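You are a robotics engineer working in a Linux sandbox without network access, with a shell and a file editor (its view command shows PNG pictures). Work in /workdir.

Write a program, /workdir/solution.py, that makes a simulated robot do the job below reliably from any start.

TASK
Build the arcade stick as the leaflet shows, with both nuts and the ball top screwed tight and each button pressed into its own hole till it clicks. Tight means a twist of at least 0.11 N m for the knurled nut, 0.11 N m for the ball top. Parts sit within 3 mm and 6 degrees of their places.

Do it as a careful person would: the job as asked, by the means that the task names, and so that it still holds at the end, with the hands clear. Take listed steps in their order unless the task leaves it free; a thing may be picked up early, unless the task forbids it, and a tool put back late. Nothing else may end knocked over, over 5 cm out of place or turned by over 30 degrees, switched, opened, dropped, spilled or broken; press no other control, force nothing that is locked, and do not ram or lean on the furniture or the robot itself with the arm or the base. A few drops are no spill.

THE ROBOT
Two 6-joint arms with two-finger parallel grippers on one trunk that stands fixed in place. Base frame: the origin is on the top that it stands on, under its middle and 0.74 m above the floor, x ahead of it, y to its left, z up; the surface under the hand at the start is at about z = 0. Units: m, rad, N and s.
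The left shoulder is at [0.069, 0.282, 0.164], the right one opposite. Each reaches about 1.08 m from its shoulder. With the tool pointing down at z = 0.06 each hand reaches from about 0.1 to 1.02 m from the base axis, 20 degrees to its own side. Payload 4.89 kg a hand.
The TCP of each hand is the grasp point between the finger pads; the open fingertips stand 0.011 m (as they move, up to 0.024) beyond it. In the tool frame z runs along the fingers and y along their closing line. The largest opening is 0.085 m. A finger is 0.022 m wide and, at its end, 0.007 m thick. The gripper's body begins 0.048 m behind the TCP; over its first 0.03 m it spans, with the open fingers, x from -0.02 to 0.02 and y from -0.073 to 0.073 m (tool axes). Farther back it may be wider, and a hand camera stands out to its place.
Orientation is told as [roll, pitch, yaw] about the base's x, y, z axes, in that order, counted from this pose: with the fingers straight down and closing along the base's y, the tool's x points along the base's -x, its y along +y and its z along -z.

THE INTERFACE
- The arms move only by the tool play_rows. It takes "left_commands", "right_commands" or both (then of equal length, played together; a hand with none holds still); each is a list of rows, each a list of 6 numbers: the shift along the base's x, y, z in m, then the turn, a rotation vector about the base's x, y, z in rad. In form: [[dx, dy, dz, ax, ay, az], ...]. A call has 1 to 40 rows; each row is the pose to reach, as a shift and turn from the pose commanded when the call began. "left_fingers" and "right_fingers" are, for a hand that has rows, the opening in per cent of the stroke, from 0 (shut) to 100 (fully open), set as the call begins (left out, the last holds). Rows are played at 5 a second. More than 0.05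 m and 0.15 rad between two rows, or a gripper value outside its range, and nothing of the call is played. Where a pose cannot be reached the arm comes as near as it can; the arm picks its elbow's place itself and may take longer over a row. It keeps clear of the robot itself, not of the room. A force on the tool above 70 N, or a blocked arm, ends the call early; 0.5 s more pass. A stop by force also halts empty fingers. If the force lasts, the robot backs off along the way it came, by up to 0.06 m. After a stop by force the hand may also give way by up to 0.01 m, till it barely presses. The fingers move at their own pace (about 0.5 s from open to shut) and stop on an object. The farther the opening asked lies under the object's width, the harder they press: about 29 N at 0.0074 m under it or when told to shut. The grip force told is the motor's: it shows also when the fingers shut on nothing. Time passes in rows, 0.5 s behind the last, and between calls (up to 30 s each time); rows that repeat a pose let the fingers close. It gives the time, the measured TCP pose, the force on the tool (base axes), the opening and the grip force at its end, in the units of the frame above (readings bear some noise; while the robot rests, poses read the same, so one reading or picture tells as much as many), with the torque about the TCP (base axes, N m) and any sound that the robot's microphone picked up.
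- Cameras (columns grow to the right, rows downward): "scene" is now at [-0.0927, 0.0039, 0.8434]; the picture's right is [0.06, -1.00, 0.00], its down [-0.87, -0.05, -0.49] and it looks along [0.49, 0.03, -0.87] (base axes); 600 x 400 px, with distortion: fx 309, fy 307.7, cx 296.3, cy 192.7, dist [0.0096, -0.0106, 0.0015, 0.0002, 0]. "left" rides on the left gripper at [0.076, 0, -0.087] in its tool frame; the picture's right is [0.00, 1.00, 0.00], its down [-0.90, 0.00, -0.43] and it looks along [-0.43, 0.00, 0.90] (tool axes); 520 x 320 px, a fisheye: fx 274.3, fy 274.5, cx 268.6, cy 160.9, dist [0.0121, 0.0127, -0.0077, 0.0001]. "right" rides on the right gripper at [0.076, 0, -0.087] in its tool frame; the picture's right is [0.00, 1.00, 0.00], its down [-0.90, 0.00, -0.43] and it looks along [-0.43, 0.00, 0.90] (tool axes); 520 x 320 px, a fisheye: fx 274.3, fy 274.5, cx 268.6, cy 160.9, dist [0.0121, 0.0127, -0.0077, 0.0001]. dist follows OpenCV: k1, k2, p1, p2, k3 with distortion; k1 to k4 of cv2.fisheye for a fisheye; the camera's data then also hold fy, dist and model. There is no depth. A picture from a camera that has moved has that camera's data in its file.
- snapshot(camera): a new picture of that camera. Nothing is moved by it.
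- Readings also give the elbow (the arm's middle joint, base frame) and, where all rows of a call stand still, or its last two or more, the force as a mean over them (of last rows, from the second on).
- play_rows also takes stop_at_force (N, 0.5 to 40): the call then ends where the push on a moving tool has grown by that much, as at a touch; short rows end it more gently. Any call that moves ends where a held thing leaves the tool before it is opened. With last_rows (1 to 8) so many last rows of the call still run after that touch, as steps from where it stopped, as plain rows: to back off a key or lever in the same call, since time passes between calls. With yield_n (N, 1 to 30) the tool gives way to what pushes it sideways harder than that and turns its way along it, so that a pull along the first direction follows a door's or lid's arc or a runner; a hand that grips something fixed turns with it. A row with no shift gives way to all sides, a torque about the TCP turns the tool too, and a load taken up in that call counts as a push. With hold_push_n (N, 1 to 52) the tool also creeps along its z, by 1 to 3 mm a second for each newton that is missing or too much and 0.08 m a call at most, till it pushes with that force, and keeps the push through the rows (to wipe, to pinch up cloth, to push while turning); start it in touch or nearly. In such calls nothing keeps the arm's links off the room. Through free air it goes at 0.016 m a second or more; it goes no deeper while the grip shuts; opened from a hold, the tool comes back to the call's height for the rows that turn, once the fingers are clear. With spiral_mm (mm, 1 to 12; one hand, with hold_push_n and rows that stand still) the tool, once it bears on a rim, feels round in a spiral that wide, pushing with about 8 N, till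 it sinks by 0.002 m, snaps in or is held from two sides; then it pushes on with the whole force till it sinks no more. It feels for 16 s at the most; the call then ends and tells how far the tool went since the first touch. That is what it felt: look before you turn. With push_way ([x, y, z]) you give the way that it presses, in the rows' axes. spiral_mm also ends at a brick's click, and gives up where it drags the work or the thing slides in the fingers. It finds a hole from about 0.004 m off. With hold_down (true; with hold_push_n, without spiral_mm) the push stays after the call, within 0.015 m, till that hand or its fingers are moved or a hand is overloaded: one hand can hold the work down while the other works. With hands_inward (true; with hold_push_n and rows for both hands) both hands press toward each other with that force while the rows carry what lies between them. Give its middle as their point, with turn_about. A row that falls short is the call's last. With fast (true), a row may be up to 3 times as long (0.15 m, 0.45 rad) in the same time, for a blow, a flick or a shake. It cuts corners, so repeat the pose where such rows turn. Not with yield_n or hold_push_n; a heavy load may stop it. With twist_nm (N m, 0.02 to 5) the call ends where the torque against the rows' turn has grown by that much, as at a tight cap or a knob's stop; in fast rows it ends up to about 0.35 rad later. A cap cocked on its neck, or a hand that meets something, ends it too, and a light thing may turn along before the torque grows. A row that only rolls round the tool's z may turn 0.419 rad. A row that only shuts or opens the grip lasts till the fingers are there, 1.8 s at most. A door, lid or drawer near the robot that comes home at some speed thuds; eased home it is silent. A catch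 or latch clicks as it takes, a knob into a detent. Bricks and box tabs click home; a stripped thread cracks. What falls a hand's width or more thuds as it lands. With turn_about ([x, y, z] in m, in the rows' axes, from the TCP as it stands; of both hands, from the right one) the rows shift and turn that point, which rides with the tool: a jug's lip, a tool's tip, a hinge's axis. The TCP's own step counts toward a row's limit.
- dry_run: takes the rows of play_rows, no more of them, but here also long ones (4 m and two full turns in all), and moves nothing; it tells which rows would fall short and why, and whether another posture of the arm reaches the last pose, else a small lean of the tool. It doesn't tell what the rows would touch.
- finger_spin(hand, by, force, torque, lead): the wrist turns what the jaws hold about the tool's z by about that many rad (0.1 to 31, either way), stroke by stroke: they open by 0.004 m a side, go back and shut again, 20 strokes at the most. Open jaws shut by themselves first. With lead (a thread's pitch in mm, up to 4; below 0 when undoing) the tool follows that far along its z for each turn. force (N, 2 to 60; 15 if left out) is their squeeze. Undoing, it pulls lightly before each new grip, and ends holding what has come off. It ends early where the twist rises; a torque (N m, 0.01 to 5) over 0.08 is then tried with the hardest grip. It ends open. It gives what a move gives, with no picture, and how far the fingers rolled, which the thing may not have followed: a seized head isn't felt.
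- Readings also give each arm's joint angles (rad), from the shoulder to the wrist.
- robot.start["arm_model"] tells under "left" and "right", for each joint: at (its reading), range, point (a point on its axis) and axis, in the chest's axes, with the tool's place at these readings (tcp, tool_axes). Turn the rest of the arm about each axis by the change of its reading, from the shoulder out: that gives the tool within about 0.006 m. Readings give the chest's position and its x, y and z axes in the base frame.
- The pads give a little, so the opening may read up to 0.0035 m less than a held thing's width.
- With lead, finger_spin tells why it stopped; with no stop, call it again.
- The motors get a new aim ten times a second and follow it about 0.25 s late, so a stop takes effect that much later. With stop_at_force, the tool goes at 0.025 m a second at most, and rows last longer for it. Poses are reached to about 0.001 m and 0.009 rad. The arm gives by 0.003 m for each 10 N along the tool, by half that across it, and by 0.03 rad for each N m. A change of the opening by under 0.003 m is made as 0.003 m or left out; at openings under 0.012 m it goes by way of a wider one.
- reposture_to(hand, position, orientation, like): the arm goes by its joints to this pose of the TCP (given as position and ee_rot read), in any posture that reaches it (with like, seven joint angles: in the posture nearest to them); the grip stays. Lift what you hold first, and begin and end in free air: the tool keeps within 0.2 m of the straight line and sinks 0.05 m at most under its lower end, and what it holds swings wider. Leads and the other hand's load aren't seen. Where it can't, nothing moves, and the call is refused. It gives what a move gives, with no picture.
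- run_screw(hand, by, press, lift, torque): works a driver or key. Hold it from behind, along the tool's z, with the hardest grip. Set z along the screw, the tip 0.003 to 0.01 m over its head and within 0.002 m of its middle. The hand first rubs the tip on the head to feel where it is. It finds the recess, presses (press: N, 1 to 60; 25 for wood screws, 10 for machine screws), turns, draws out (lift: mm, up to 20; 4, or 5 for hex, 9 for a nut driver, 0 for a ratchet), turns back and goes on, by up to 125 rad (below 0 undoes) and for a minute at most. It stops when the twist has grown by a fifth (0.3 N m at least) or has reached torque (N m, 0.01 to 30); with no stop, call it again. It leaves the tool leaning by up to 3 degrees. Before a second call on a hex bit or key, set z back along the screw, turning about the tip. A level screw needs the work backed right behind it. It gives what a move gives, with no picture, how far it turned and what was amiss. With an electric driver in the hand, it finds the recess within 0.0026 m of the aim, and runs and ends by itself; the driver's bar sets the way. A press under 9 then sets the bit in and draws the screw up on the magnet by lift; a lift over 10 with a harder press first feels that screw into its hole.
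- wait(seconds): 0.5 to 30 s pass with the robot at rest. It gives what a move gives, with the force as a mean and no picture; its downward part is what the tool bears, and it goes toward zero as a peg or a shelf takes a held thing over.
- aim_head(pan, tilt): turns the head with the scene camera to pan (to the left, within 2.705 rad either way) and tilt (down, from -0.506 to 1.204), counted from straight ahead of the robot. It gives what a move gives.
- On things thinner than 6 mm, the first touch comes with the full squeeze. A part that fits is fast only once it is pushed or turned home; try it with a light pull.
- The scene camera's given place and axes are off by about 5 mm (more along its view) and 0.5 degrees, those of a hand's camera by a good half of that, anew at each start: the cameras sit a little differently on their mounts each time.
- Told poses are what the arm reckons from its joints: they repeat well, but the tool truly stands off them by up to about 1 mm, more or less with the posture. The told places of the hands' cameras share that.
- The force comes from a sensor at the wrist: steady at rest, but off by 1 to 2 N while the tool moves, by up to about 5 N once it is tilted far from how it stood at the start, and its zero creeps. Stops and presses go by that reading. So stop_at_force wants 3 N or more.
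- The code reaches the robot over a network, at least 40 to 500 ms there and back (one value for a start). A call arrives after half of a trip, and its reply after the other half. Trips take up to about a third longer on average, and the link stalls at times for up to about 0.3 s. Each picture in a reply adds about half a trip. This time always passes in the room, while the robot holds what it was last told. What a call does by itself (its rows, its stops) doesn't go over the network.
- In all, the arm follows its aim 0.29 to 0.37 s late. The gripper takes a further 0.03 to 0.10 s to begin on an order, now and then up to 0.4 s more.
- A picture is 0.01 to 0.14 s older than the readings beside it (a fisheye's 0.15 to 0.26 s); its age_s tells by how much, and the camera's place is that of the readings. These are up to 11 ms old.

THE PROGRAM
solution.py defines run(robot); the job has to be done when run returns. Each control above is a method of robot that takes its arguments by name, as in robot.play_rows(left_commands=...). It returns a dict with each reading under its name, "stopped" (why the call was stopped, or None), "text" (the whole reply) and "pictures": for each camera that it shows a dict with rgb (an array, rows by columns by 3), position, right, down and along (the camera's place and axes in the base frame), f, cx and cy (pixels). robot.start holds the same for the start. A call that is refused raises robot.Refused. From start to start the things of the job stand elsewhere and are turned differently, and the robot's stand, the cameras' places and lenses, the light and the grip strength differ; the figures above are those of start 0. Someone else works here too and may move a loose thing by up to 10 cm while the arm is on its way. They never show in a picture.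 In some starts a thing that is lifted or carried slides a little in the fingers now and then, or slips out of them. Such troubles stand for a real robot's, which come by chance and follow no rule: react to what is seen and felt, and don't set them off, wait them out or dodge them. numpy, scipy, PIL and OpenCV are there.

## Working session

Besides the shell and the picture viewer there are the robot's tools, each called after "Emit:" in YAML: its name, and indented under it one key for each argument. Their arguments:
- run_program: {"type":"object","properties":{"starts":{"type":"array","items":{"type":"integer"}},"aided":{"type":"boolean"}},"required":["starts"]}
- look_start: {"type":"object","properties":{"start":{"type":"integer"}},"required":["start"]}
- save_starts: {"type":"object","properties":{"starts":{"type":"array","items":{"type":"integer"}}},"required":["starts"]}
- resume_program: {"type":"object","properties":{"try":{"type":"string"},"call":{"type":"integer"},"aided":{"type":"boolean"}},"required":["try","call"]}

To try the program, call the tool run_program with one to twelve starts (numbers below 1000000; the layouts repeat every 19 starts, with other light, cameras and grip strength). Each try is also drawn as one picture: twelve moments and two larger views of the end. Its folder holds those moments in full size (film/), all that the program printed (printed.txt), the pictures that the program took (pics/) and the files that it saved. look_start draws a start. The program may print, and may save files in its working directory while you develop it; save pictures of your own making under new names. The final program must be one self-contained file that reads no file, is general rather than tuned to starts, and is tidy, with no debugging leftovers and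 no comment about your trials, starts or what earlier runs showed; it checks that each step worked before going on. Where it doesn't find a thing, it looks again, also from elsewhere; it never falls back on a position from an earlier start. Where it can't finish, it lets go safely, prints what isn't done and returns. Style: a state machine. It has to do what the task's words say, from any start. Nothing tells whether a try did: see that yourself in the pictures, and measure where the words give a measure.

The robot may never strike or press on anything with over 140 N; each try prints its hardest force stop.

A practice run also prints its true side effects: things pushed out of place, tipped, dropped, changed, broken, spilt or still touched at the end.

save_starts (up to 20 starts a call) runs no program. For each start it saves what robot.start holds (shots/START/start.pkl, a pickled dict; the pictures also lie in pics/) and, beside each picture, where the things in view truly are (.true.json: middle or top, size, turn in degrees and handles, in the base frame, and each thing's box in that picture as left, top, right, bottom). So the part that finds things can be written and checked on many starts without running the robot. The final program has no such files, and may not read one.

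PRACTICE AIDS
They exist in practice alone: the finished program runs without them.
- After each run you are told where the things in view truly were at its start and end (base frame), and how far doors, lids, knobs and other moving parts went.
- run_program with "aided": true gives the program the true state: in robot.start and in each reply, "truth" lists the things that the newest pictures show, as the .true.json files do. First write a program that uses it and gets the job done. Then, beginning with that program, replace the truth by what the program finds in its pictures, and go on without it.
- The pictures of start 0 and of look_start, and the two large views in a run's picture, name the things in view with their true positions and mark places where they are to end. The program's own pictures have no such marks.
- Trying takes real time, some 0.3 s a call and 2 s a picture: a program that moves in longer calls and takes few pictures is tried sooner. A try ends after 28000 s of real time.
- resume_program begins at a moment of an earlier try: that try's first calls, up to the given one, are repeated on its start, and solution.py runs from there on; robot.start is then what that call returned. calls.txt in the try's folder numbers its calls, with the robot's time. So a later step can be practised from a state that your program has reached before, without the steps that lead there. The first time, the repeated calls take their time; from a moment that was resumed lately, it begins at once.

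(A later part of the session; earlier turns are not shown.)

```bash
cd /workdir/dev; cat s1_core.py
```

```text
"""Builds the arcade stick: lever unit, nuts, shaft cover, dust washer, ball top, buttons."""
import functools
import itertools
import math
from collections import namedtuple

import cv2
import numpy as np
from scipy.optimize import least_squares
from scipy.spatial.transform import Rotation

MM = 1e-3
UP = np.array([0.0, 0.0, 1.0])
HANDS = ("left", "right")
SIDE = {"left": 1.0, "right": -1.0}

# The gripper. A hand's attitude is its turn from "fingers down, closing along y".
CAMERA_AT = np.array([-0.0763, 0.0, 0.0867])
STROKE = 0.085


class Trouble(Exception):
    """A step did not work as planned."""


def turn(vector):
    return Rotation.from_rotvec(vector).as_matrix()


def turn_vector(matrix):
    return Rotation.from_matrix(matrix).as_rotvec()


def yawed(angle):
    return turn([0.0, 0.0, angle])


def wrap(angle, period=2 * math.pi):
    return (angle + period / 2) % period - period / 2


def unit(vector):
    return vector / np.maximum(np.linalg.norm(vector, axis=-1, keepdims=True), 1e-12)


def heading(angle):
    angle = np.asarray(angle, float)
    return np.stack([np.cos(angle), np.sin(angle), np.zeros_like(angle)], -1)


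def at_height(point, z):
    return np.array([point[0], point[1], z])


def upright_axes(axis):
    """Axes whose third one is `axis`, by the shortest turn from the base's."""
    pivot = np.cross(UP, axis)
    return turn((unit(pivot) if pivot.any() else np.eye(3)[0]) * angle_between(UP, axis))


def angle_between(first, second):
    return np.arccos(np.clip((first * second).sum(-1), -1.0, 1.0))


def leaning(yaw, tilt):
    """The attitude whose back leans toward the heading `yaw`, with the camera on its upper side."""
    return yawed(yaw) @ turn([0.0, tilt, 0.0])


def circle(radius, z, count=40):
    return radius * heading(np.arange(count) * 2 * math.pi / count) + z * UP


def tip_depth(opening):
    """How far the fingertips stand beyond the TCP at this opening."""
    return math.sqrt(0.057 ** 2 - (opening / 2 - 0.0055) ** 2) - 0.0325


def finger_points(opening, side):
    """Points on the faces of one finger and its links, from the TCP in the hand's axes."""
    levels = ((0, 11, 7), (6, 11, 13), (14, 11, 13), (24, 11, 13), (36, 11, 15), (42, 14, 36), (56, 19, 38))
    return np.array([(x * half * MM, side * (opening / 2 + y * thickness * MM), rise * MM - tip_depth(opening))
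                     for rise, half, thickness in levels for x in (-1, -0.5, 0, 0.5, 1) for y in (0, 0.5, 1)])


@functools.lru_cache(maxsize=32)
def hand_points(opening):
    """Points on the fingers, the gripper's body, the wrist and the camera."""
    body = [(x, y, 0.048) for x in (-0.02, 0.02) for y in np.linspace(-0.073, 0.073, 9)]
    camera = [(x, y, z) for x, z in ((-0.052, 0.075), (-0.076, 0.075), (-0.100, 0.075), (-0.112, 0.11))
              for y in (-0.024, 0, 0.024)]
    wrist = [circle(radius * MM, z * MM, 14) for radius, z in ((42, 80), (50, 105), (56, 130), (60, 155), (62, 180))]
    return np.vstack([finger_points(opening, 1), finger_points(opening, -1), body, camera, *wrist])


# ---------------------------------------------------------------- cameras

class View:
    """A picture with its camera; `mount` is the measured error of the camera's mounting."""

    def __init__(self, picture, mount=None):
        self.picture = picture
        self.rgb = np.asarray(picture["rgb"], np.float32)
        self.free = np.ones(self.rgb.shape[:2], np.float32)
        axes = np.stack([picture["right"], picture["down"], picture["along"]], 1)
        self.axes = Rotation.from_matrix(axes).as_matrix()
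        self.eye = np.array(picture["position"], float)
        if mount is not None:
            self.eye = self.eye + self.axes @ mount[:3]
            self.axes = self.axes @ turn(mount[3:])
        self.focal = np.array([picture["f"], picture.get("fy", picture["f"])])
        self.centre = np.array([picture["cx"], picture["cy"]])
        self.dist = np.array(picture.get("dist", [0.0] * 5))
        self.fisheye = picture.get("model") == "fisheye"

    def _bend(self, square):
        k = self.dist
        if self.fisheye:
            return 1 + square * (k[0] + square * (k[1] + square * (k[2] + square * k[3])))
        return 1 + square * (k[0] + square * (k[1] + square * k[4]))

    def pixels(self, points):
        local = (np.asarray(points, float) - self.eye) @ self.axes
        radius = np.maximum(np.hypot(local[..., 0], local[..., 1]), 1e-12)
        angle = np.minimum(np.arctan2(radius, local[..., 2]), 1.35 if self.fisheye else 1.05)
        reach = angle if self.fisheye else np.tan(angle)
        scale = reach * self._bend(reach * reach) / radius
        return local[..., :2] * scale[..., None] * self.focal + self.centre

    def rays(self, pixels):
        flat = (np.asarray(pixels, float) - self.centre) / self.focal
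        bent = np.maximum(np.linalg.norm(flat, axis=-1), 1e-12)
        reach = bent
        for _ in range(6):
            reach = bent / self._bend(reach * reach)
        angle = reach if self.fisheye else np.arctan(reach)
        local = np.concatenate([flat * (np.sin(angle) / bent)[..., None], np.cos(angle)[..., None]], -1)
        return local @ self.axes.T

    def on_plane(self, pixels, z):
        rays = self.rays(pixels)
        return self.eye + rays * ((z - self.eye[2]) / np.minimum(rays[..., 2], -1e-3))[..., None]

    def inside(self, pixels, margin=2):
        rows, columns = self.rgb.shape[:2]
        return ((pixels[..., 0] >= margin) & (pixels[..., 0] <= columns - 1 - margin)
                & (pixels[..., 1] >= margin) & (pixels[..., 1] <= rows - 1 - margin))

    def shows(self, pixels):
        """Whether the pixels are in the picture and not on the fingers."""
        return self.inside(pixels) & (sample(self.free, pixels) > 0.99)

    def mask(self, points):
        cv2.fillConvexPoly(self.free, cv2.convexHull(self.pixels(points).round().astype(np.int32)), 0)

    def grey(self):
        return self.rgb.mean(2)

    def plan_view(self, image, middle, half, step):
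        """`image` laid onto the level plane through `middle`: rows run along x, columns along y."""
        x = middle[0] + np.arange(-half[0], half[0] + step / 2, step)
        y = middle[1] + np.arange(-half[1], half[1] + step / 2, step)
        points = np.stack(np.broadcast_arrays(x[:, None], y[None, :], middle[2]), -1)
        pixels = self.pixels(points)
        return sample(image, pixels), points, pixels


def sample(image, pixels):
    """The image's values at these pixels, interpolated."""
    grid = pixels.reshape(-1, pixels.shape[-2] if pixels.ndim > 1 else 1, 2).astype(np.float32)
    values = cv2.remap(image, grid, None, cv2.INTER_LINEAR, borderMode=cv2.BORDER_REPLICATE)
    return values.reshape(pixels.shape[:-1] + image.shape[2:])


# ---------------------------------------------------------------- the case

PANEL_Z = 0.053
CASE_HALF = np.array([0.130, 0.085])
HOLES = {"green": (22, 8), "yellow": (59, 20), "red": (96, 16), "start": (-4, 58),
         "white": (22, -31), "blue": (59, -19), "orange": (96, -23)}
RING = {name: (15.2 if name == "start" else 18.2) * MM for name in HOLES}
WELL = np.array([-62.0, -8.0]) * MM
WELL_HALF = 25.4 * MM
STUD_REACH = 40 * MM
STUD_HEIGHT = 9 * MM


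def placed(pose, local, lift=0.0):
    """Points of a level frame (x, y, z, yaw) in the base frame."""
    local = np.asarray(local, float)
    return (pose[:3] + lift * UP + local[..., :1] * heading(pose[3])
            + local[..., 1:2] * heading(pose[3] + math.pi / 2))


def localised(pose, points):
    return (points - pose[:3]) @ yawed(pose[3])[:, :2]


def hole(name):
    return np.array(HOLES[name]) * MM


def panel_outline(filled, with_well):
    """Rows of point, outward normal, middle, reach, roundness and fullness for the panel's dark marks."""
    around = heading(np.arange(48) * math.pi / 24)[:, :2]
    marks = [(hole(name) + around * RING[name], around, [*hole(name), RING[name], 1, name in filled])
             for name in HOLES if name != "white" or name not in filled]
    along = np.linspace(-0.021, 0.021, 16)[:, None]
    for normal in heading(np.arange(4) * math.pi / 2)[:, :2] if with_well else ():
        points = WELL + normal * WELL_HALF + along * [-normal[1], normal[0]]
        marks.append((points, np.tile(normal, (16, 1)), [*WELL, WELL_HALF, 0, 0]))
    return np.vstack([np.column_stack([points, normals, np.tile(rest, (len(points), 1))])
                      for points, normals, rest in marks])


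def panel_edges(view, pose, outline, span):
    """Pixels where the marks' edges are seen, each with its row of the outline."""
    offsets = np.linspace(-span, span, 41)
    pixels = view.pixels(placed(pose, outline[:, None, :2] + offsets[None, :, None] * outline[:, None, 2:4]))
    profile = sample(view.rgb.min(2), pixels)
    facing = ((localised(pose, view.eye) - outline[:, :2]) * outline[:, 2:4]).sum(1) > 0
    seen = view.shows(pixels).all(1) & (facing | (outline[:, 8] == 0))
    bright = profile[:, -6:].mean(1)
    dark = profile[:, 8:12].mean(1) if span < 0.003 else 0.35 * bright
    below = profile < ((bright + dark) / 2)[:, None]
    last = 40 - np.argmax(below[:, ::-1], 1)
    level = np.percentile(bright[seen], 75) if seen.any() else 0.0
    good = np.flatnonzero(seen & below.any(1) & (last < 35) & (dark < 0.6 * bright) & (bright > 0.65 * level)
                          & (profile[:, -6:].min(1) > 0.85 * bright))
    last = last[good]
    share = ((bright + dark)[good] / 2 - profile[good, last]) / (profile[good, last + 1] - profile[good, last])
    return pixels[good, last] * (1 - share[:, None]) + pixels[good, last + 1] * share[:, None], outline[good]


def panel_misses(view, pose, pixels, outline):
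    """How far (mm) the seen edges lie from the marks."""
    off = localised(pose, view.on_plane(pixels, pose[2])) - outline[:, 4:6]
    reach = np.where(outline[:, 7] > 0, np.linalg.norm(off, axis=1), (off * outline[:, 2:4]).sum(1))
    return (reach - outline[:, 6]) / MM


def fit_panel(view, pose, outline, free_height=False):
    """Refines the case's pose in one view; also gives the edge points that agree with it."""
    free = np.eye(4)[[0, 1, 2, 3] if free_height else [0, 1, 3]]
    for span in (0.007, 0.005, 0.0025, 0.0025):
        edges = panel_edges(view, pose, outline, span)
        result = least_squares(lambda x: np.r_[panel_misses(view, pose + x @ free, *edges), 10 * x],
                               np.zeros(len(free)), loss="cauchy", f_scale=span * 120, x_scale=MM)
        pose = pose + result.x @ free
    good = np.abs(result.fun[:-len(free)]) < (0.8 if free_height else 0.45)
    return pose, (edges[0][good], edges[1][good])


def fit_mount(pictures, edges, pose):
    """The case's pose and the camera's mounting error that suit all views, and the typical miss (mm)."""
    def shifted(x):
        return np.array([pose[0] + x[0], pose[1] + x[1], PANEL_Z, pose[3] + x[2]])

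    def misses(x):
        return np.concatenate([panel_misses(View(picture, x[3:]), shifted(x), *edge)
                               for picture, edge in zip(pictures, edges)] + [20 * x])

    result = least_squares(misses, np.zeros(9), loss="soft_l1", f_scale=0.3, x_scale=MM)
    return shifted(result.x), result.x[3:], float(np.median(np.abs(result.fun)))


def search_panel(view, filled, with_well, middle, half):
    """The case's rough pose, by matching the pattern of its holes in a plan view."""
    step = 2.5 * MM
    flat, points, _ = view.plan_view(view.rgb.min(2), at_height(middle, PANEL_Z), half, step)
    flat = np.log(flat + 25.0)
    grid = np.arange(-56, 57) * step
    grid = np.stack(np.broadcast_arrays(grid[:, None], grid[None, :], 0.0), -1)
    best = (-1.0, None)
    for yaw in np.radians(np.arange(0, 360, 3)):
        local = grid @ yawed(yaw)[:, :2]
        used = (np.abs(local[..., 0]) < 0.122) & (local[..., 1] > -0.055) & (local[..., 1] < 0.079)
        dark = np.zeros_like(used)
        for name in HOLES:
            distance = np.linalg.norm(local - hole(name), axis=-1)
            if name != "white" or name not in filled:
                dark |= distance < RING[name]
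            else:
                used &= distance > RING[name] + 0.003
        if with_well:
            dark |= np.abs(local - WELL).max(-1) < WELL_HALF
        else:
            used &= (np.abs(local - WELL) > [0.035, 0.055]).any(-1)
        weight = used.astype(np.float32)
        pattern = (weight * (dark[used].mean() - dark)).astype(np.float32)
        total, power, match = (cv2.matchTemplate(image, kernel, cv2.TM_CCORR) for image, kernel in
                               ((flat, weight), (flat * flat, weight), (flat, pattern)))
        spread = np.maximum(power - total ** 2 / weight.sum(), 0.02 * weight.sum())
        score = match / np.sqrt(spread * (pattern ** 2).sum())
        row, column = np.unravel_index(score.argmax(), score.shape)
        if score[row, column] > best[0]:
            best = (score[row, column], np.r_[points[row + 56, column + 56], wrap(yaw)])
    return best
```

```bash
cd /workdir/dev; cat s2_parts.py
```

```text
# ---------------------------------------------------------------- parts and how they look

Sighting = namedtuple("Sighting", "kind middle axes score")

# Per colour: the mix of red, green and blue in which its edges are sought, and its hues (degrees).
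COLOURS = {"red": ((1, -0.5, -0.5), (-14, 9)), "orange": ((1, -0.2, -0.8), (11, 32)),
           "yellow": ((0.5, 0.5, -1), (36, 64)), "brass": ((0.6, 0.4, -1), (28, 64)),
           "green": ((-0.7, 1, -0.3), (105, 158)), "teal": ((-1, 0.5, 0.5), (163, 198)),
           "blue": ((-0.6, -0.4, 1), (208, 245)), "white": ((0.2, 0.2, 0.6), None),
           "black": ((-0.33, -0.33, -0.33), None), "grey": ((0.33, 0.33, 0.33), None)}


def tint(rgb, colour):
    """How much each pixel is of this colour: 0 to 1 for a hue, a logarithm for black and white."""
    mix, hues = COLOURS[colour]
    if hues is None:
        return np.sign(mix[0]) * np.log(rgb @ np.abs(mix) + 15)
    hue, saturation, value = cv2.split(cv2.cvtColor(rgb, cv2.COLOR_RGB2HSV))
    within = (hues[1] - hues[0]) / 2 - np.abs(wrap(hue - sum(hues) / 2, 360))
    return np.clip(within / 4 + 0.5, 0, 1) * np.clip((saturation * value / (value + 12) - 0.28) / 0.15, 0, 1)


def loop_outline(view, points, order, keep=True, count=48):
    """Evenly spread points of a closed line, with their outward normals in the picture."""
    pixels, following = view.pixels(points), np.roll(order, -1)
    sides = pixels[following] - pixels[order]
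    lengths = np.linalg.norm(sides, axis=1) * keep + 1e-9
    marks = (np.arange(count) + 0.5) / count * lengths.sum()
    side = np.searchsorted(lengths.cumsum(), marks)
    share = ((lengths.cumsum()[side] - marks) / lengths[side])[:, None]
    normals = unit(sides[side, ::-1] * [1, -1])
    normals *= np.sign(((pixels[order[side]] - pixels.mean(0)) * normals).sum())
    return points[order[side]] * share + points[following[side]] * (1 - share), normals


def rectangle(half_x, half_y, z):
    """Points along a rectangle, and for each whether the side that begins there is clear of the corners."""
    corners = np.array([[half_x, half_y, z], [-half_x, half_y, z], [-half_x, -half_y, z], [half_x, -half_y, z]])
    points = np.vstack([np.linspace(a + 0.006 * unit(b - a), b - 0.006 * unit(b - a), 16)
                        for a, b in zip(corners, np.roll(corners, -1, 0))])
    return points, np.arange(64) % 16 < 15


class Round:
    """A kind of round part. In mm: its cylinders (radius, from, to) over its foot, its width between the
    pads, the level at which they hold it, how far the fingertips reach past that, and the radius of a bore
    that shows dark. `tilts` are those, in degrees, at which it rests when it has toppled."""

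    span = 0.014

    def __init__(self, name, colour, steps, width, level, reach, tilts=(), bore=0):
        steps = np.array(steps) * MM
        self.name, self.colour, self.tilts, self.bore = name, colour, np.radians(tilts), bore * MM
        self.radius, self.foot = steps[:, 0].max(), steps[:, 2].max() / 2
        self.width, self.level, self.reach = width * MM, level * MM - self.foot, reach * MM
        self.points = np.vstack([circle(step[0], z - self.foot) for step in steps for z in step[1:]])
        self.steps = np.arange(len(self.points)) // 80
        self.blocks = [self.points]

    def rest(self, axis):
        """How high the middle lies over the floor."""
        return -(self.points @ upright_axes(axis)[2]).min()

    def outline(self, view, middle, axes):
        """Points on the edges that the view should show, their normals and the sense of each edge."""
        points = middle + self.points @ axes.T
        order = cv2.convexHull(view.pixels(points).astype(np.float32), returnPoints=False)[:, 0]
        loops = [loop_outline(view, points, order, self.steps[order] == self.steps[np.roll(order, -1)])]
        facing = unit(view.eye - middle) @ axes[:, 2]
        if self.bore and abs(facing) > 0.5:
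            mouth = circle(self.bore, math.copysign(self.foot, facing))
            loops.append(loop_outline(view, middle + mouth @ axes.T, np.arange(40), count=20))
        points, normals = (np.vstack(part) for part in zip(*loops))
        return points, normals, np.where(np.arange(len(points)) < 48, 1.0, -1.0)


class Ball(Round):
    """The ball top; it stands on a small flat around its threaded hole."""

    def __init__(self):
        super().__init__("ball top", "red", [(17.3, 0, 30.4)], 34.2, 15.2, 10)
        self.points = np.vstack([circle(self.radius * math.cos(a), self.radius * math.sin(a))
                                 for a in np.linspace(-1.5, 1.5, 21)])
        self.steps, self.blocks = np.zeros(len(self.points)), [self.points]

    def rest(self, axis):
        return self.foot if axis[2] > 0.9 else 17 * MM


class Lever:
    """The lever unit; its middle is that of its plate's top, and the plate's holes lie along its y."""

    name, colour, half = "lever unit", "grey", np.array([0.028, 0.050])
    span, radius, foot, tip, width, level, reach = 0.045, 0.030, 0.032, 0.0415, 0.0088, 0.015, 0.012
    points = np.vstack([rectangle(*half, 0.0)[0], rectangle(0.022, 0.022, -foot)[0]])
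    blocks, tilts = [points, circle(0.0045, tip)], ()

    def rest(self, axis):
        return self.foot

    def outline(self, view, middle, axes):
        points, keep = rectangle(*self.half, 0.0)
        loops = [loop_outline(view, middle + points @ axes.T, np.arange(64), keep)]
        for reach in (-STUD_REACH, STUD_REACH):
            points = middle + (circle(3 * MM, 0.0) + [0.0, reach, 0.0]) @ axes.T
            loops.append(loop_outline(view, points, np.arange(40), count=12))
        return (*(np.vstack(part) for part in zip(*loops)), np.r_[np.zeros(48), -np.ones(24)])


class Tray:
    """The tray, seen by the inner edge of its dark rim; its long side lies along its y."""

    colour, half, floor, rim, rim_width = "grey", np.array([0.150, 0.360]), 0.0052, 0.0115, 0.0045
    pedestal = np.array([0.010, 0.300, 0.017])
    pegs = ((0.010, 0.300, 0.011, 0.017), (0.010, 0.300, 0.006, 0.022),
            (-0.070, 0.305, 0.004, 0.018), (0.094, 0.300, 0.007, 0.018))

    def outline(self, view, middle, axes):
        inner = self.half - self.rim_width
        points, keep = rectangle(*inner, self.floor)
        eye = (view.eye - middle) @ axes
        points[((np.abs(points[:, :2]) >= inner) & (eye[:2] / points[:, :2] > 1)).any(1), 2] = self.rim
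        points, normals = loop_outline(view, middle + points @ axes.T, np.arange(64), keep, 160)
        return points, normals, np.ones(160)


class Pads:
    """The wide open fingertips as their own hand's camera sees them: three edges of each, from the TCP."""

    colour = "black"
    edges = np.array([[(-9.6, 43.5, -10.2), (-9.6, 47.5, -10.2)], [(-6, 42.4, -10.2), (6, 42.4, -10.2)],
                      [(10.6, 42.6, -3), (10.6, 42.6, 12)]]) * MM

    def outline(self, view, middle, axes):
        lines = []
        for side, ends in itertools.product((1, -1), self.edges):
            points = middle + (np.linspace(*ends, 8) * [1, side, 1]) @ axes.T
            pixels = view.pixels(points) - view.pixels(middle + axes @ [0.0, side * 43 * MM, -3 * MM])
            normal = unit(pixels[-1] - pixels[0])[::-1] * [1, -1]
            lines.append((points, np.tile(normal * np.sign(pixels[0] @ normal), (8, 1))))
        return (*(np.vstack(part) for part in zip(*lines)), np.ones(48))


TRAY, LEVER, BALL, PADS = Tray(), Lever(), Ball(), Pads()
NUT = Round("knurled nut", "brass", [(4.7, 0, 5), (7.5, 5, 12.3)], 15.8, 8.5, 5.5, (55, 90, 180), 2.1)
COVER = Round("shaft cover", "black", [(6.1, 0, 30.4)], 12.7, 22, 5, (90,))
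WASHER = Round("dust washer", "black", [(18.8, 0, 2)], 37.7, 1, 4.5, (35,))
BUTTONS = {name: Round(f"{name} button", name, [(13.5, 0, 20.3), (16.6, 20.3, 22.2), (12.4, 22.2, 26)],
                       33.1, 21, 4, (81, 180)) for name in HOLES if name != "start"}
BUTTONS["start"] = Round("start button", "black", [(10.8, 0, 20.2), (13.5, 20.2, 22.2), (9.5, 22.2, 26)],
                         27.1, 21, 4, (82, 180))


def freedom(shift, twist=(0, 0, 0), axes=np.eye(3)):
    """The moves that a fit may make: rows of shift (mm) and twist (degrees) along the given axes."""
    moves = np.kron(np.eye(2), axes.T) * np.r_[np.array(shift) * MM, np.radians(twist)][:, None]
    return moves[moves.any(1)]


def find_edges(view, colour, pixels, normals, signs, span):
    """How far along each normal the edge lies and how clear it is. Sign 0 takes an edge of either sense."""
    offsets = np.arange(-span - 3.5, span + 3.6, 0.5)
    along = normals[:, ::-1] * [0.6, -0.6]
    lines = pixels[:, None] + offsets[None, :, None] * normals[:, None]
    rgb = sum(sample(view.rgb, lines + k * along[:, None]) for k in (-1, 0, 1)) / 3
    profile = rgb @ np.array(COLOURS[colour][0])
    fall = profile[:, :-4] - profile[:, 4:]
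    fall = np.where(signs[:, None] == 0, 2.5 * np.abs(fall), signs[:, None] * fall)
    best = 5 + np.argmax(fall[:, 5:-5] * (1 - 0.4 * (offsets[7:-7] / span) ** 2), 1)
    rows = np.arange(len(best))
    inner, before, peak, after, outer = (fall[rows, best + k] for k in (-5, -1, 0, 1, 5))
    fine = np.clip(0.25 * (before - after) / np.minimum(before - 2 * peak + after, -1e-6), -0.5, 0.5)
    contrast = (peak - np.maximum(inner + outer, 0) / 2) / (rgb[rows, best + 2].max(1) + 20)
    return offsets[best + 2] + fine, np.clip((contrast - 0.04) / 0.10, 0, 1)


def fit(kind, views, middle, axes, moves, spans=(5, 3, 2, 2)):
    """Moves a part's outline onto the edges in the views. The score is the share of it that agrees."""
    total = np.zeros(len(moves))
    for span in spans:
        slopes, misses, weights, shown = [], [], [], []
        for view in views:
            points, normals, signs = kind.outline(view, middle, axes)
            pixels = view.pixels(points)
            miss, clear = find_edges(view, kind.colour, pixels, normals, signs, span)
            shifts = (view.pixels(points[:, None] + 1e-5 * np.eye(3)) - pixels[:, None]) / 1e-5
            slope = (shifts * normals[:, None]).sum(2)
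            slopes.append(np.hstack([slope, np.cross(points - middle, slope)]) @ moves.T)
            shown.append(view.shows(pixels))
            misses.append(miss)
            weights.append(clear * shown[-1])
        slopes, misses, weights, shown = (np.concatenate(part) for part in (slopes, misses, weights, shown))
        step = np.zeros(len(moves))
        for _ in range(5):
            pull = slopes.T * weights / (1 + ((misses - slopes @ step) / (0.3 * span)) ** 2)
            step = np.linalg.solve(pull @ slopes + np.eye(len(moves)), pull @ misses - total)
        total += step
        middle, axes = middle + (step @ moves)[:3], turn((step @ moves)[3:]) @ axes
    agreeing = weights * np.exp(-((misses - slopes @ step) / 0.9) ** 2)
    return Sighting(kind, middle, axes, agreeing.sum() / max(shown.sum(), 0.7 * len(shown)))


def centred_mount(pictures, mount, attitude):
    """The camera's mounting error, amended so that the fingers are seen to close on the hand's axis."""
    told, view = View(pictures[-1]), View(pictures[-1], mount)
    view.rgb = np.max([picture["rgb"] for picture in pictures], axis=0).astype(np.float32)
    pads = fit(PADS, [view], told.eye - attitude @ CAMERA_AT, attitude, freedom((3, 3, 3)), (6, 4, 2, 2))
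    aside = (pads.middle - told.eye) @ told.axes[:, 0]
    return mount - np.eye(6)[0] * aside * (pads.score > 0.4 and abs(aside) < 1.5 * MM)


def blobs(image, sigma):
    """The strength of round bright spots of about this size (pixels); ridges and edges give none."""
    smooth = cv2.GaussianBlur(image.astype(np.float32), (0, 0), sigma)
    xx, yy, xy = (cv2.Sobel(smooth, cv2.CV_32F, *order) / 4 for order in ((2, 0), (0, 2), (1, 1)))
    return -sigma ** 2 * ((xx + yy) / 2 + np.hypot((xx - yy) / 2, xy))


def peaks(image, reach, least, count):
    """Rows and columns of the highest local maxima."""
    rows, columns = np.nonzero((image > least) & (image >= cv2.dilate(image, np.ones((2 * reach + 1,) * 2))))
    best = np.argsort(-image[rows, columns])[:count]
    return list(zip(rows[best], columns[best]))


def search_tray(view):
    """The tray's pose in a far view, by the dark line of its rim."""
    step = 3 * MM
    flat, points, _ = view.plan_view(view.grey(), [0.4, 0.0, TRAY.rim], (0.45, 0.7), step)
    lines = np.minimum(cv2.morphologyEx(np.log(flat + 15), cv2.MORPH_BLACKHAT, np.ones((7, 7))), 0.5)
    best = (-1.0, None, None)
    for yaw in np.radians(np.arange(-15, 15.1, 1.0)):
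        corners = (TRAY.half - TRAY.rim_width / 2) * [[1, 1], [-1, 1], [-1, -1], [1, -1]] @ yawed(yaw)[:2, :2].T
        pattern = np.zeros((171, 281), np.float32)
        cv2.polylines(pattern, [(corners[:, ::-1] / step + [140, 85]).round().astype(np.int32)], True, 1.0)
        score = cv2.matchTemplate(cv2.blur(lines, (2, 2), anchor=(0, 0)), pattern / pattern.sum(), cv2.TM_CCORR)
        row, column = np.unravel_index(score.argmax(), score.shape)
        if score[row, column] > best[0]:
            best = (score[row, column], at_height(points[row + 85, column + 140], 0.0), yawed(yaw))
    return fit(TRAY, [view], best[1], best[2], freedom((5, 5, 0), (0, 0, 2)), (2, 2))


def ball_hole(view, middle, closing=(0.0, 0.0, 0.0)):
    """The direction from the ball's middle to its threaded hole, and how clearly this view shows it.
    What looks like a hole where the pads touch, along their `closing` line, does not count."""
    toward = unit(view.eye - middle)
    grid = np.arange(-40, 41) * math.radians(2.0)
    turns = np.stack(np.broadcast_arrays(grid[:, None], grid[None, :], 0.0), -1).reshape(-1, 3)
    frames = upright_axes(toward) @ turn(turns[np.linalg.norm(turns, axis=1) < 1.2])

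    def shade(radius):
        ring = unit(circle(radius, 17 * MM, 12))
        pixels = view.pixels(middle + 17 * MM * np.einsum("kij,nj->kni", frames, ring))
        rgb = sample(view.rgb, pixels)
        return np.log(rgb + [8, 25, 25]) @ [0.7, 0.25, 0.25], tint(rgb, "red") * view.shows(pixels)

    around, red = shade(5 * MM)
    inner = np.hstack([shade(1 * MM)[0], shade(2.2 * MM)[0]])
    depth = np.percentile(around, 10, axis=1) - inner.mean(1)
    depth *= (red.mean(1) > 0.6) & (np.abs(frames[:, :, 2] @ closing) < 0.78)
    best = depth > depth.max() - 0.1 * abs(depth.max()) - 1e-9
    best &= angle_between(frames[:, :, 2], frames[depth.argmax(), :, 2]) < 0.2
    return unit(frames[best, :, 2].mean(0)), float(depth.max())
```

```bash
cd /workdir/dev; cat s3_room.py
```

```text
# ---------------------------------------------------------------- the workplace

CELL = 2 * MM
CORNER = np.array([-0.10, -0.80])
CELLS = np.stack(np.broadcast_arrays(CORNER[0] + CELL * np.arange(480)[:, None],
                                     CORNER[1] + CELL * np.arange(800)[None, :], 0.0), -1)

# Measured from the tray's middle: what bounds the bench, and the leaflet that leans on the back wall.
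BENCH_HALF, BACK_WALL = 0.59, 0.35
LEAFLET_FOOT, LEAFLET_HALF, LEAFLET_SLOPE, LEAFLET_TOP = 0.155, 0.215, 1.98, 0.27
CLOTH_TOP = 0.058
# Where the axes of the arm's links may go, clear of the rack on the left and of the sill on the right.
LINK_LEFT, LINK_RIGHT, LINK_AHEAD, LINK_RADIUS = 0.525, -0.51, 0.28, 0.065
# The sill's front face, and how far the forearm's end, which is thicker than the links, keeps from it.
SILL_FRONT, SILL_HEIGHTS, SILL_GAP = -0.563, (0.25, 0.29), 0.08


def height_at(relief, points):
    cells = np.clip(np.round((points[..., :2] - CORNER) / CELL).astype(int), 0, np.array(relief.shape) - 1)
    return relief[cells[..., 0], cells[..., 1]]


def built_up(relief, blocks):
    """The relief with upright blocks on it, each as wide and as high as its points."""
    layer = np.zeros_like(relief)
    for points in sorted(blocks, key=lambda points: points[:, 2].max()):
        corners = cv2.convexHull(((points[:, 1::-1] - CORNER[::-1]) / CELL * 16).astype(np.int32))
        cv2.fillConvexPoly(layer, corners, float(points[:, 2].max()), shift=4)
    return np.maximum(relief, layer)


def widened(relief, margin):
    size = 2 * round(margin / CELL) + 1
    return cv2.dilate(relief, cv2.getStructuringElement(cv2.MORPH_ELLIPSE, (size, size)))


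def blocks_of(sighting):
    return [sighting.middle + block @ sighting.axes.T for block in sighting.kind.blocks]


def apart(first, second):
    return float(np.linalg.norm((first - second)[:2]))


class Room:
    """What is known of the bench: the tray, the case with what is on it, the cloth and the loose parts."""

    def __init__(self, tray, case, bases):
        self.case, self.bases = case, bases
        self.fitted, self.filled, self.loose = [], set(), []
        self.mislaid = None
        self.cloth = np.zeros(CELLS.shape[:2], np.uint8)
        self.set_tray(tray)

    def set_tray(self, tray):
        self.tray = tray
        x, y = np.moveaxis(((CELLS - tray.middle) @ tray.axes)[..., :2], -1, 0)
        within = np.minimum(TRAY.half[0] - np.abs(x), TRAY.half[1] - np.abs(y))
        self.floor = np.where(within > 0, TRAY.floor, 0.0).astype(np.float32)
        ground = np.where((within > 0) & (within < TRAY.rim_width), TRAY.rim, self.floor)
        x, y = np.moveaxis((CELLS - tray.middle)[..., :2], -1, 0)
        leaflet = np.clip((x - LEAFLET_FOOT) * LEAFLET_SLOPE + 0.02, 0, LEAFLET_TOP)
        ground = np.where((np.abs(y) < LEAFLET_HALF) & (x > LEAFLET_FOOT), leaflet, ground)
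        ground = np.where((np.abs(y) > BENCH_HALF) | (x > BACK_WALL), 2.0, ground)
        posts = [tray.middle + tray.axes @ [px, py, 0.0] + circle(radius, top) for px, py, radius, top in TRAY.pegs]
        posts += [at_height(base, 0.0) + circle(0.078, 0.22) for base in self.bases] + [circle(0.05, 0.22)]
        self.ground = built_up(ground.astype(np.float32), posts)

    def on_case(self, local):
        """A point given over the panel, in the case's axes."""
        return placed(self.case, local[:2], local[2])

    def fixed_relief(self):
        """The height everywhere of all but the loose things."""
        blocks = [placed(self.case, CASE_HALF * [[1, 1], [-1, 1], [-1, -1], [1, -1]])]
        blocks += [self.on_case([*(WELL + [0, reach]), 0]) + circle(2 * MM, STUD_HEIGHT)
                   for reach in (-STUD_REACH, STUD_REACH)]
        for kind, local in self.fitted:
            blocks += blocks_of(Sighting(kind, self.on_case(local), yawed(self.case[3]), 1.0))
        return built_up(self.ground, blocks)

    def relief(self, without=None):
        """The height everywhere of everything, but for what was seen where the sighting `without` is."""
        cloth = cv2.morphologyEx(self.cloth, cv2.MORPH_CLOSE, np.ones((11, 11)))
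        folds = 3 * cv2.distanceTransform(cloth, cv2.DIST_L2, 3) * CELL + 0.006 * cloth
        relief = np.maximum(self.fixed_relief(), np.minimum(CLOTH_TOP, folds))
        others = [seen for seen in self.loose if seen.score > 0.45
                  and (without is None or apart(seen.middle, without.middle) > without.kind.span)]
        return built_up(relief, [block for seen in others for block in blocks_of(seen)])

    def overreach(self, links):
        """How far the arm's links lie beyond the space that is free for them."""
        if links is None:
            return 1.0
        local = links[1:] - self.tray.middle
        x, y, z = local.T
        slope = unit(np.array([1.0, 0.0, LEAFLET_SLOPE]))
        up = np.clip((local - [LEAFLET_FOOT, 0, 0]) @ slope, 0, LEAFLET_TOP / slope[2])
        on_leaflet = up[:, None] * slope + local.clip([LEAFLET_FOOT, -LEAFLET_HALF, 0], [LEAFLET_FOOT, LEAFLET_HALF, 0])
        from_sill = math.hypot(y[3] - SILL_FRONT, z[3] - np.clip(z[3], *SILL_HEIGHTS))
        return max(0.0, y.max() - LINK_LEFT, LINK_RIGHT - y.min(), x.max() - LINK_AHEAD, 0.09 - z.min(),
                   LINK_RADIUS - np.linalg.norm(local - on_leaflet, axis=1).min(), SILL_GAP - from_sill)

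    def over_case(self, point):
        return bool((np.abs(localised(self.case, point)) < CASE_HALF).all())

    def hole_at(self, point):
        """The name of the empty hole under this point, if there is one."""
        return next((name for name in HOLES if name not in self.filled
                     and np.linalg.norm(localised(self.case, point) - hole(name)) < 0.007), None)

    def supports(self, kind, point):
        """The heights of what a part at this point may rest on."""
        if self.over_case(point):
            sunk = [PANEL_Z - 0.019] if kind in BUTTONS.values() and self.hole_at(point) else []
            return [PANEL_Z, PANEL_Z + (-0.022 if kind is LEVER else 0.0025)] + sunk
        heights = [float(height_at(self.floor, point))]
        if kind is WASHER and apart(point, self.tray.middle + self.tray.axes @ TRAY.pedestal) < 0.02:
            return [TRAY.pedestal[2]] + heights
        near = height_at(self.ground, point + circle(0.004, 0.0))
        return heights + [TRAY.rim] * bool(np.isclose(near, TRAY.rim).any())

    # -- looking

    def recognise(self, kind, views, guess, thorough):
        """The best fit among the ways in which the part may rest about here."""
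        sight = unit(guess.middle - views[-1].eye)
        ways = [guess.axes if kind in (LEVER, BALL) else np.eye(3)]
        for tilt in kind.tilts if thorough else ():
            ways += [leaning(yaw, tilt) for yaw in np.radians(np.arange(0, 360, 30 if tilt < 3 else 360))]
        fits = []
        for floor, axes in itertools.product(self.supports(kind, guess.middle), ways):
            middle = guess.middle + sight * (floor + kind.rest(axes[:, 2]) - guess.middle[2]) / sight[2]
            turning = kind is LEVER or abs(axes[2, 2]) < 0.9 and kind is not BALL
            moves = freedom((5, 5, 2 * (kind is BALL and len(views) > 1)), (0, 0, 10 * turning))
            seen = fit(kind, views, middle, axes, moves, (7, 4, 2, 2))
            fits.append((seen.score + 0.06 * (axes[2, 2] > 0.9), len(fits), seen))
        return max(fits)[2]

    def identify(self, lead, views, kinds, least):
        """The part as near views show it, or None if they show nothing or another of these kinds."""
        guess = self.recognise(lead.kind, views[-1:], lead, False)
        rivals = [self.recognise(kind, views, start, True) for kind in set(kinds) if kind.colour == lead.kind.colour
                  for start in (lead, guess)]
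        seen = max(rivals, key=lambda seen: seen.score)
        if seen.score < 0.55 and lead.kind is self.mislaid and len(lead.kind.tilts):
            tilts = (30, 65) if lead.kind is WASHER else (30, 65, 115, 150)
            moves = freedom((5, 5, 5), (15, 15, 15))
            for yaw, tilt in itertools.product(np.radians(np.arange(0, 360, 45)), np.radians(tilts)):
                propped = fit(lead.kind, views, seen.middle, leaning(yaw, tilt), moves, (7, 4, 3, 2, 2))
                rivals.append(propped._replace(score=propped.score - 0.1))
            seen = max(rivals, key=lambda seen: seen.score)
        fair = seen.kind is lead.kind and seen.score > least and any(has_colour(view, seen) for view in views)
        return seen if fair else None

    def on_spot(self, view, kind, seat, most):
        """The part if the view shows it at its seat or up to `most` over it, else None."""
        moves = freedom((1, 1, 0), (0, 0, 1)) if kind is LEVER else freedom((0.4, 0.4, 3))
        fits = [fit(kind, [view], seat + rise * UP, yawed(self.case[3]), moves, (4, 3, 2))
                for rise in np.arange(0, most + MM, 3.2 * MM)]
        fits = [seen for seen in fits if apart(seen.middle, seat) < 2 * MM and seen.middle[2] > seat[2] - 5 * MM
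                and seen.score > 0.45 and has_colour(view, seen)]
        return max(fits, key=lambda seen: seen.score - 3 * (seen.middle[2] - seat[2]), default=None)

    def notice(self, view, kinds):
        """Notes the parts of these kinds that the view shows, and where the cloth lies."""
        middle = view.eye + np.clip(view.on_plane(view.centre, 0.0) - view.eye, -0.2, 0.2)
        flat, _, pixels = view.plan_view(view.rgb, at_height(middle, 0.02), (0.3, 0.3), 1.5 * MM)
        fixed = self.fixed_relief()

        def open_spots(kind, strength, least, count, rise):
            """The strongest spots, at this height over the bench or, for a mislaid part, over the case."""
            spots = []
            for peak in peaks(strength * view.shows(pixels), 6, least, 80):
                high = view.on_plane(pixels[peak], PANEL_Z + rise)
                spots.append(high if kind is self.mislaid and self.over_case(high)
                             else view.on_plane(pixels[peak], TRAY.floor + rise))
            return [spot for spot in spots if self.is_open(view, kind, spot, fixed)][:count]

        self.loose = [self.seen_again(view, old) if self.is_open(view, old.kind, old.middle, fixed) else old
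                      for old in self.loose]
        self.loose = [seen for seen in self.loose if seen.score > 0.3]
        for kind in sorted(set(kinds) - {LEVER}, key=lambda kind: kind.name):
            strength = blobs(tint(flat, kind.colour), min(kind.radius, 0.014) * 0.7 / (1.5 * MM))
            for spot in open_spots(kind, strength, 0.035, 10 if kind is self.mislaid else 5, max(kind.foot, 0.008)):
                guess = Sighting(kind, spot, np.eye(3), 0.0)
                seen = self.recognise(kind, [view], guess, False)
                self.note(view, seen if seen.score > 0.65 else self.recognise(kind, [view], guess, True), fixed)
        if LEVER in kinds:
            holes = open_spots(LEVER, blobs(tint(flat, "black"), 1.5), 0.06, 25, LEVER.foot)
            for first, second in itertools.combinations(holes, 2):
                if abs(np.linalg.norm(first - second) - 2 * STUD_REACH) < 0.005:
                    axes = yawed(math.atan2(*(first - second)[1::-1]) + math.pi / 2)
                    guess = Sighting(LEVER, (first + second) / 2, axes, 0.0)
                    self.note(view, self.recognise(LEVER, [view], guess, False), fixed)
        self.note_cloth(view)

    def seen_again(self, view, old):
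        """The sighting, weighed with what this view shows there."""
        if view.shows(view.pixels(old.middle + old.kind.points[::7] @ old.axes.T)).mean() < 0.8:
            return old
        new = fit(old.kind, [view], old.middle, old.axes, freedom((3, 3, 0), (0, 0, 3)), (5, 3, 2))
        score = new.score * has_colour(view, new)
        return (new if score > 0.6 else old)._replace(score=(old.score + score) / 2)

    def is_open(self, view, kind, point, fixed):
        """Whether such a part may lie at this point, and the view reaches it past all that is fixed."""
        if self.over_case(point):
            behind = view.on_plane(view.pixels(point), PANEL_Z)
            if kind is not self.mislaid or kind.colour == "black" and self.hole_at(behind):
                return False
            point = at_height(point, max(point[2], PANEL_Z))
        sight = point + (view.eye - point) * np.linspace(0, 0.8, 30)[:, None]
        return bool(np.linalg.norm(view.eye - point) < 0.45 and point[0] > CORNER[0]
                    and (height_at(fixed, sight) < sight[:, 2] + 0.004).all())

    def note(self, view, seen, fixed):
        """Keeps a fair sighting, unless as good a one is known there."""
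        same = [old for old in self.loose if old.kind is seen.kind and apart(old.middle, seen.middle) < 0.014]
        least = 0.4 if seen.axes[2, 2] > 0.9 or seen.kind is self.mislaid else 0.5
        if (seen.score > max([least] + [old.score + 0.2 for old in same]) and has_colour(view, seen)
                and self.is_open(view, seen.kind, seen.middle, fixed)):
            self.forget(seen.middle, seen.kind)
            self.loose.append(seen._replace(score=0.9 * seen.score))

    def forget(self, point, kind=None):
        self.loose = [old for old in self.loose if apart(old.middle, point) >= 0.014 or kind not in (None, old.kind)]

    def note_cloth(self, view):
        pixels = view.pixels(CELLS + 0.008 * UP)
        rgb = sample(view.rgb, pixels)
        steep = np.linalg.norm(CELLS[..., :2] - view.eye[:2], axis=-1) < 0.8 * view.eye[2]
        shown = steep & view.shows(pixels) & (tint(rgb, "red") < 0.5)
        self.cloth[shown] = tint(rgb, "teal")[shown] > 0.3
        self.cloth = cv2.morphologyEx(self.cloth, cv2.MORPH_OPEN, np.ones((3, 3)))

    def leads(self, kind):
        """The sightings of this kind, the most trustworthy first."""
        def trust(seen):
            rivals = [old.score for old in self.loose if apart(old.middle, seen.middle) < 0.014]
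            return 2 * seen.score - max(rivals)

        return sorted((seen for seen in self.loose if seen.kind is kind), key=trust, reverse=True)


def shows_colour(view, colour, point):
    """Whether a button of this colour fills the hole under the point."""
    rgb = sample(view.rgb, view.pixels(point + circle(0.007, 0.0)))
    if colour == "white":
        return bool(np.median(rgb.min(1)) > 0.4 * np.percentile(view.rgb.min(2), 85))
    return bool(tint(rgb[None], colour).mean() > 0.5)


def has_colour(view, seen):
    """Whether the inside of the outline has the part's colour."""
    if seen.kind is LEVER:
        return True
    points, _, _ = seen.kind.outline(view, seen.middle, seen.axes)
    pixels = view.pixels(points[:48])
    rings = pixels.mean(0) + (pixels - pixels.mean(0)) * np.array([0.45, 0.6, 0.75, 1.35])[:, None, None]
    rgb = sample(view.rgb, rings)
    shade = tint(rgb, seen.kind.colour)
    if COLOURS[seen.kind.colour][1]:
        return shade[:3].mean() > 0.5
    colourful = np.median(np.ptp(rgb[:3], axis=-1) / (rgb[:3].max(-1) + 20))
    return colourful < 0.2 and np.mean(np.median(shade[:3], axis=0) > shade[3] + 0.12) > 0.55
```

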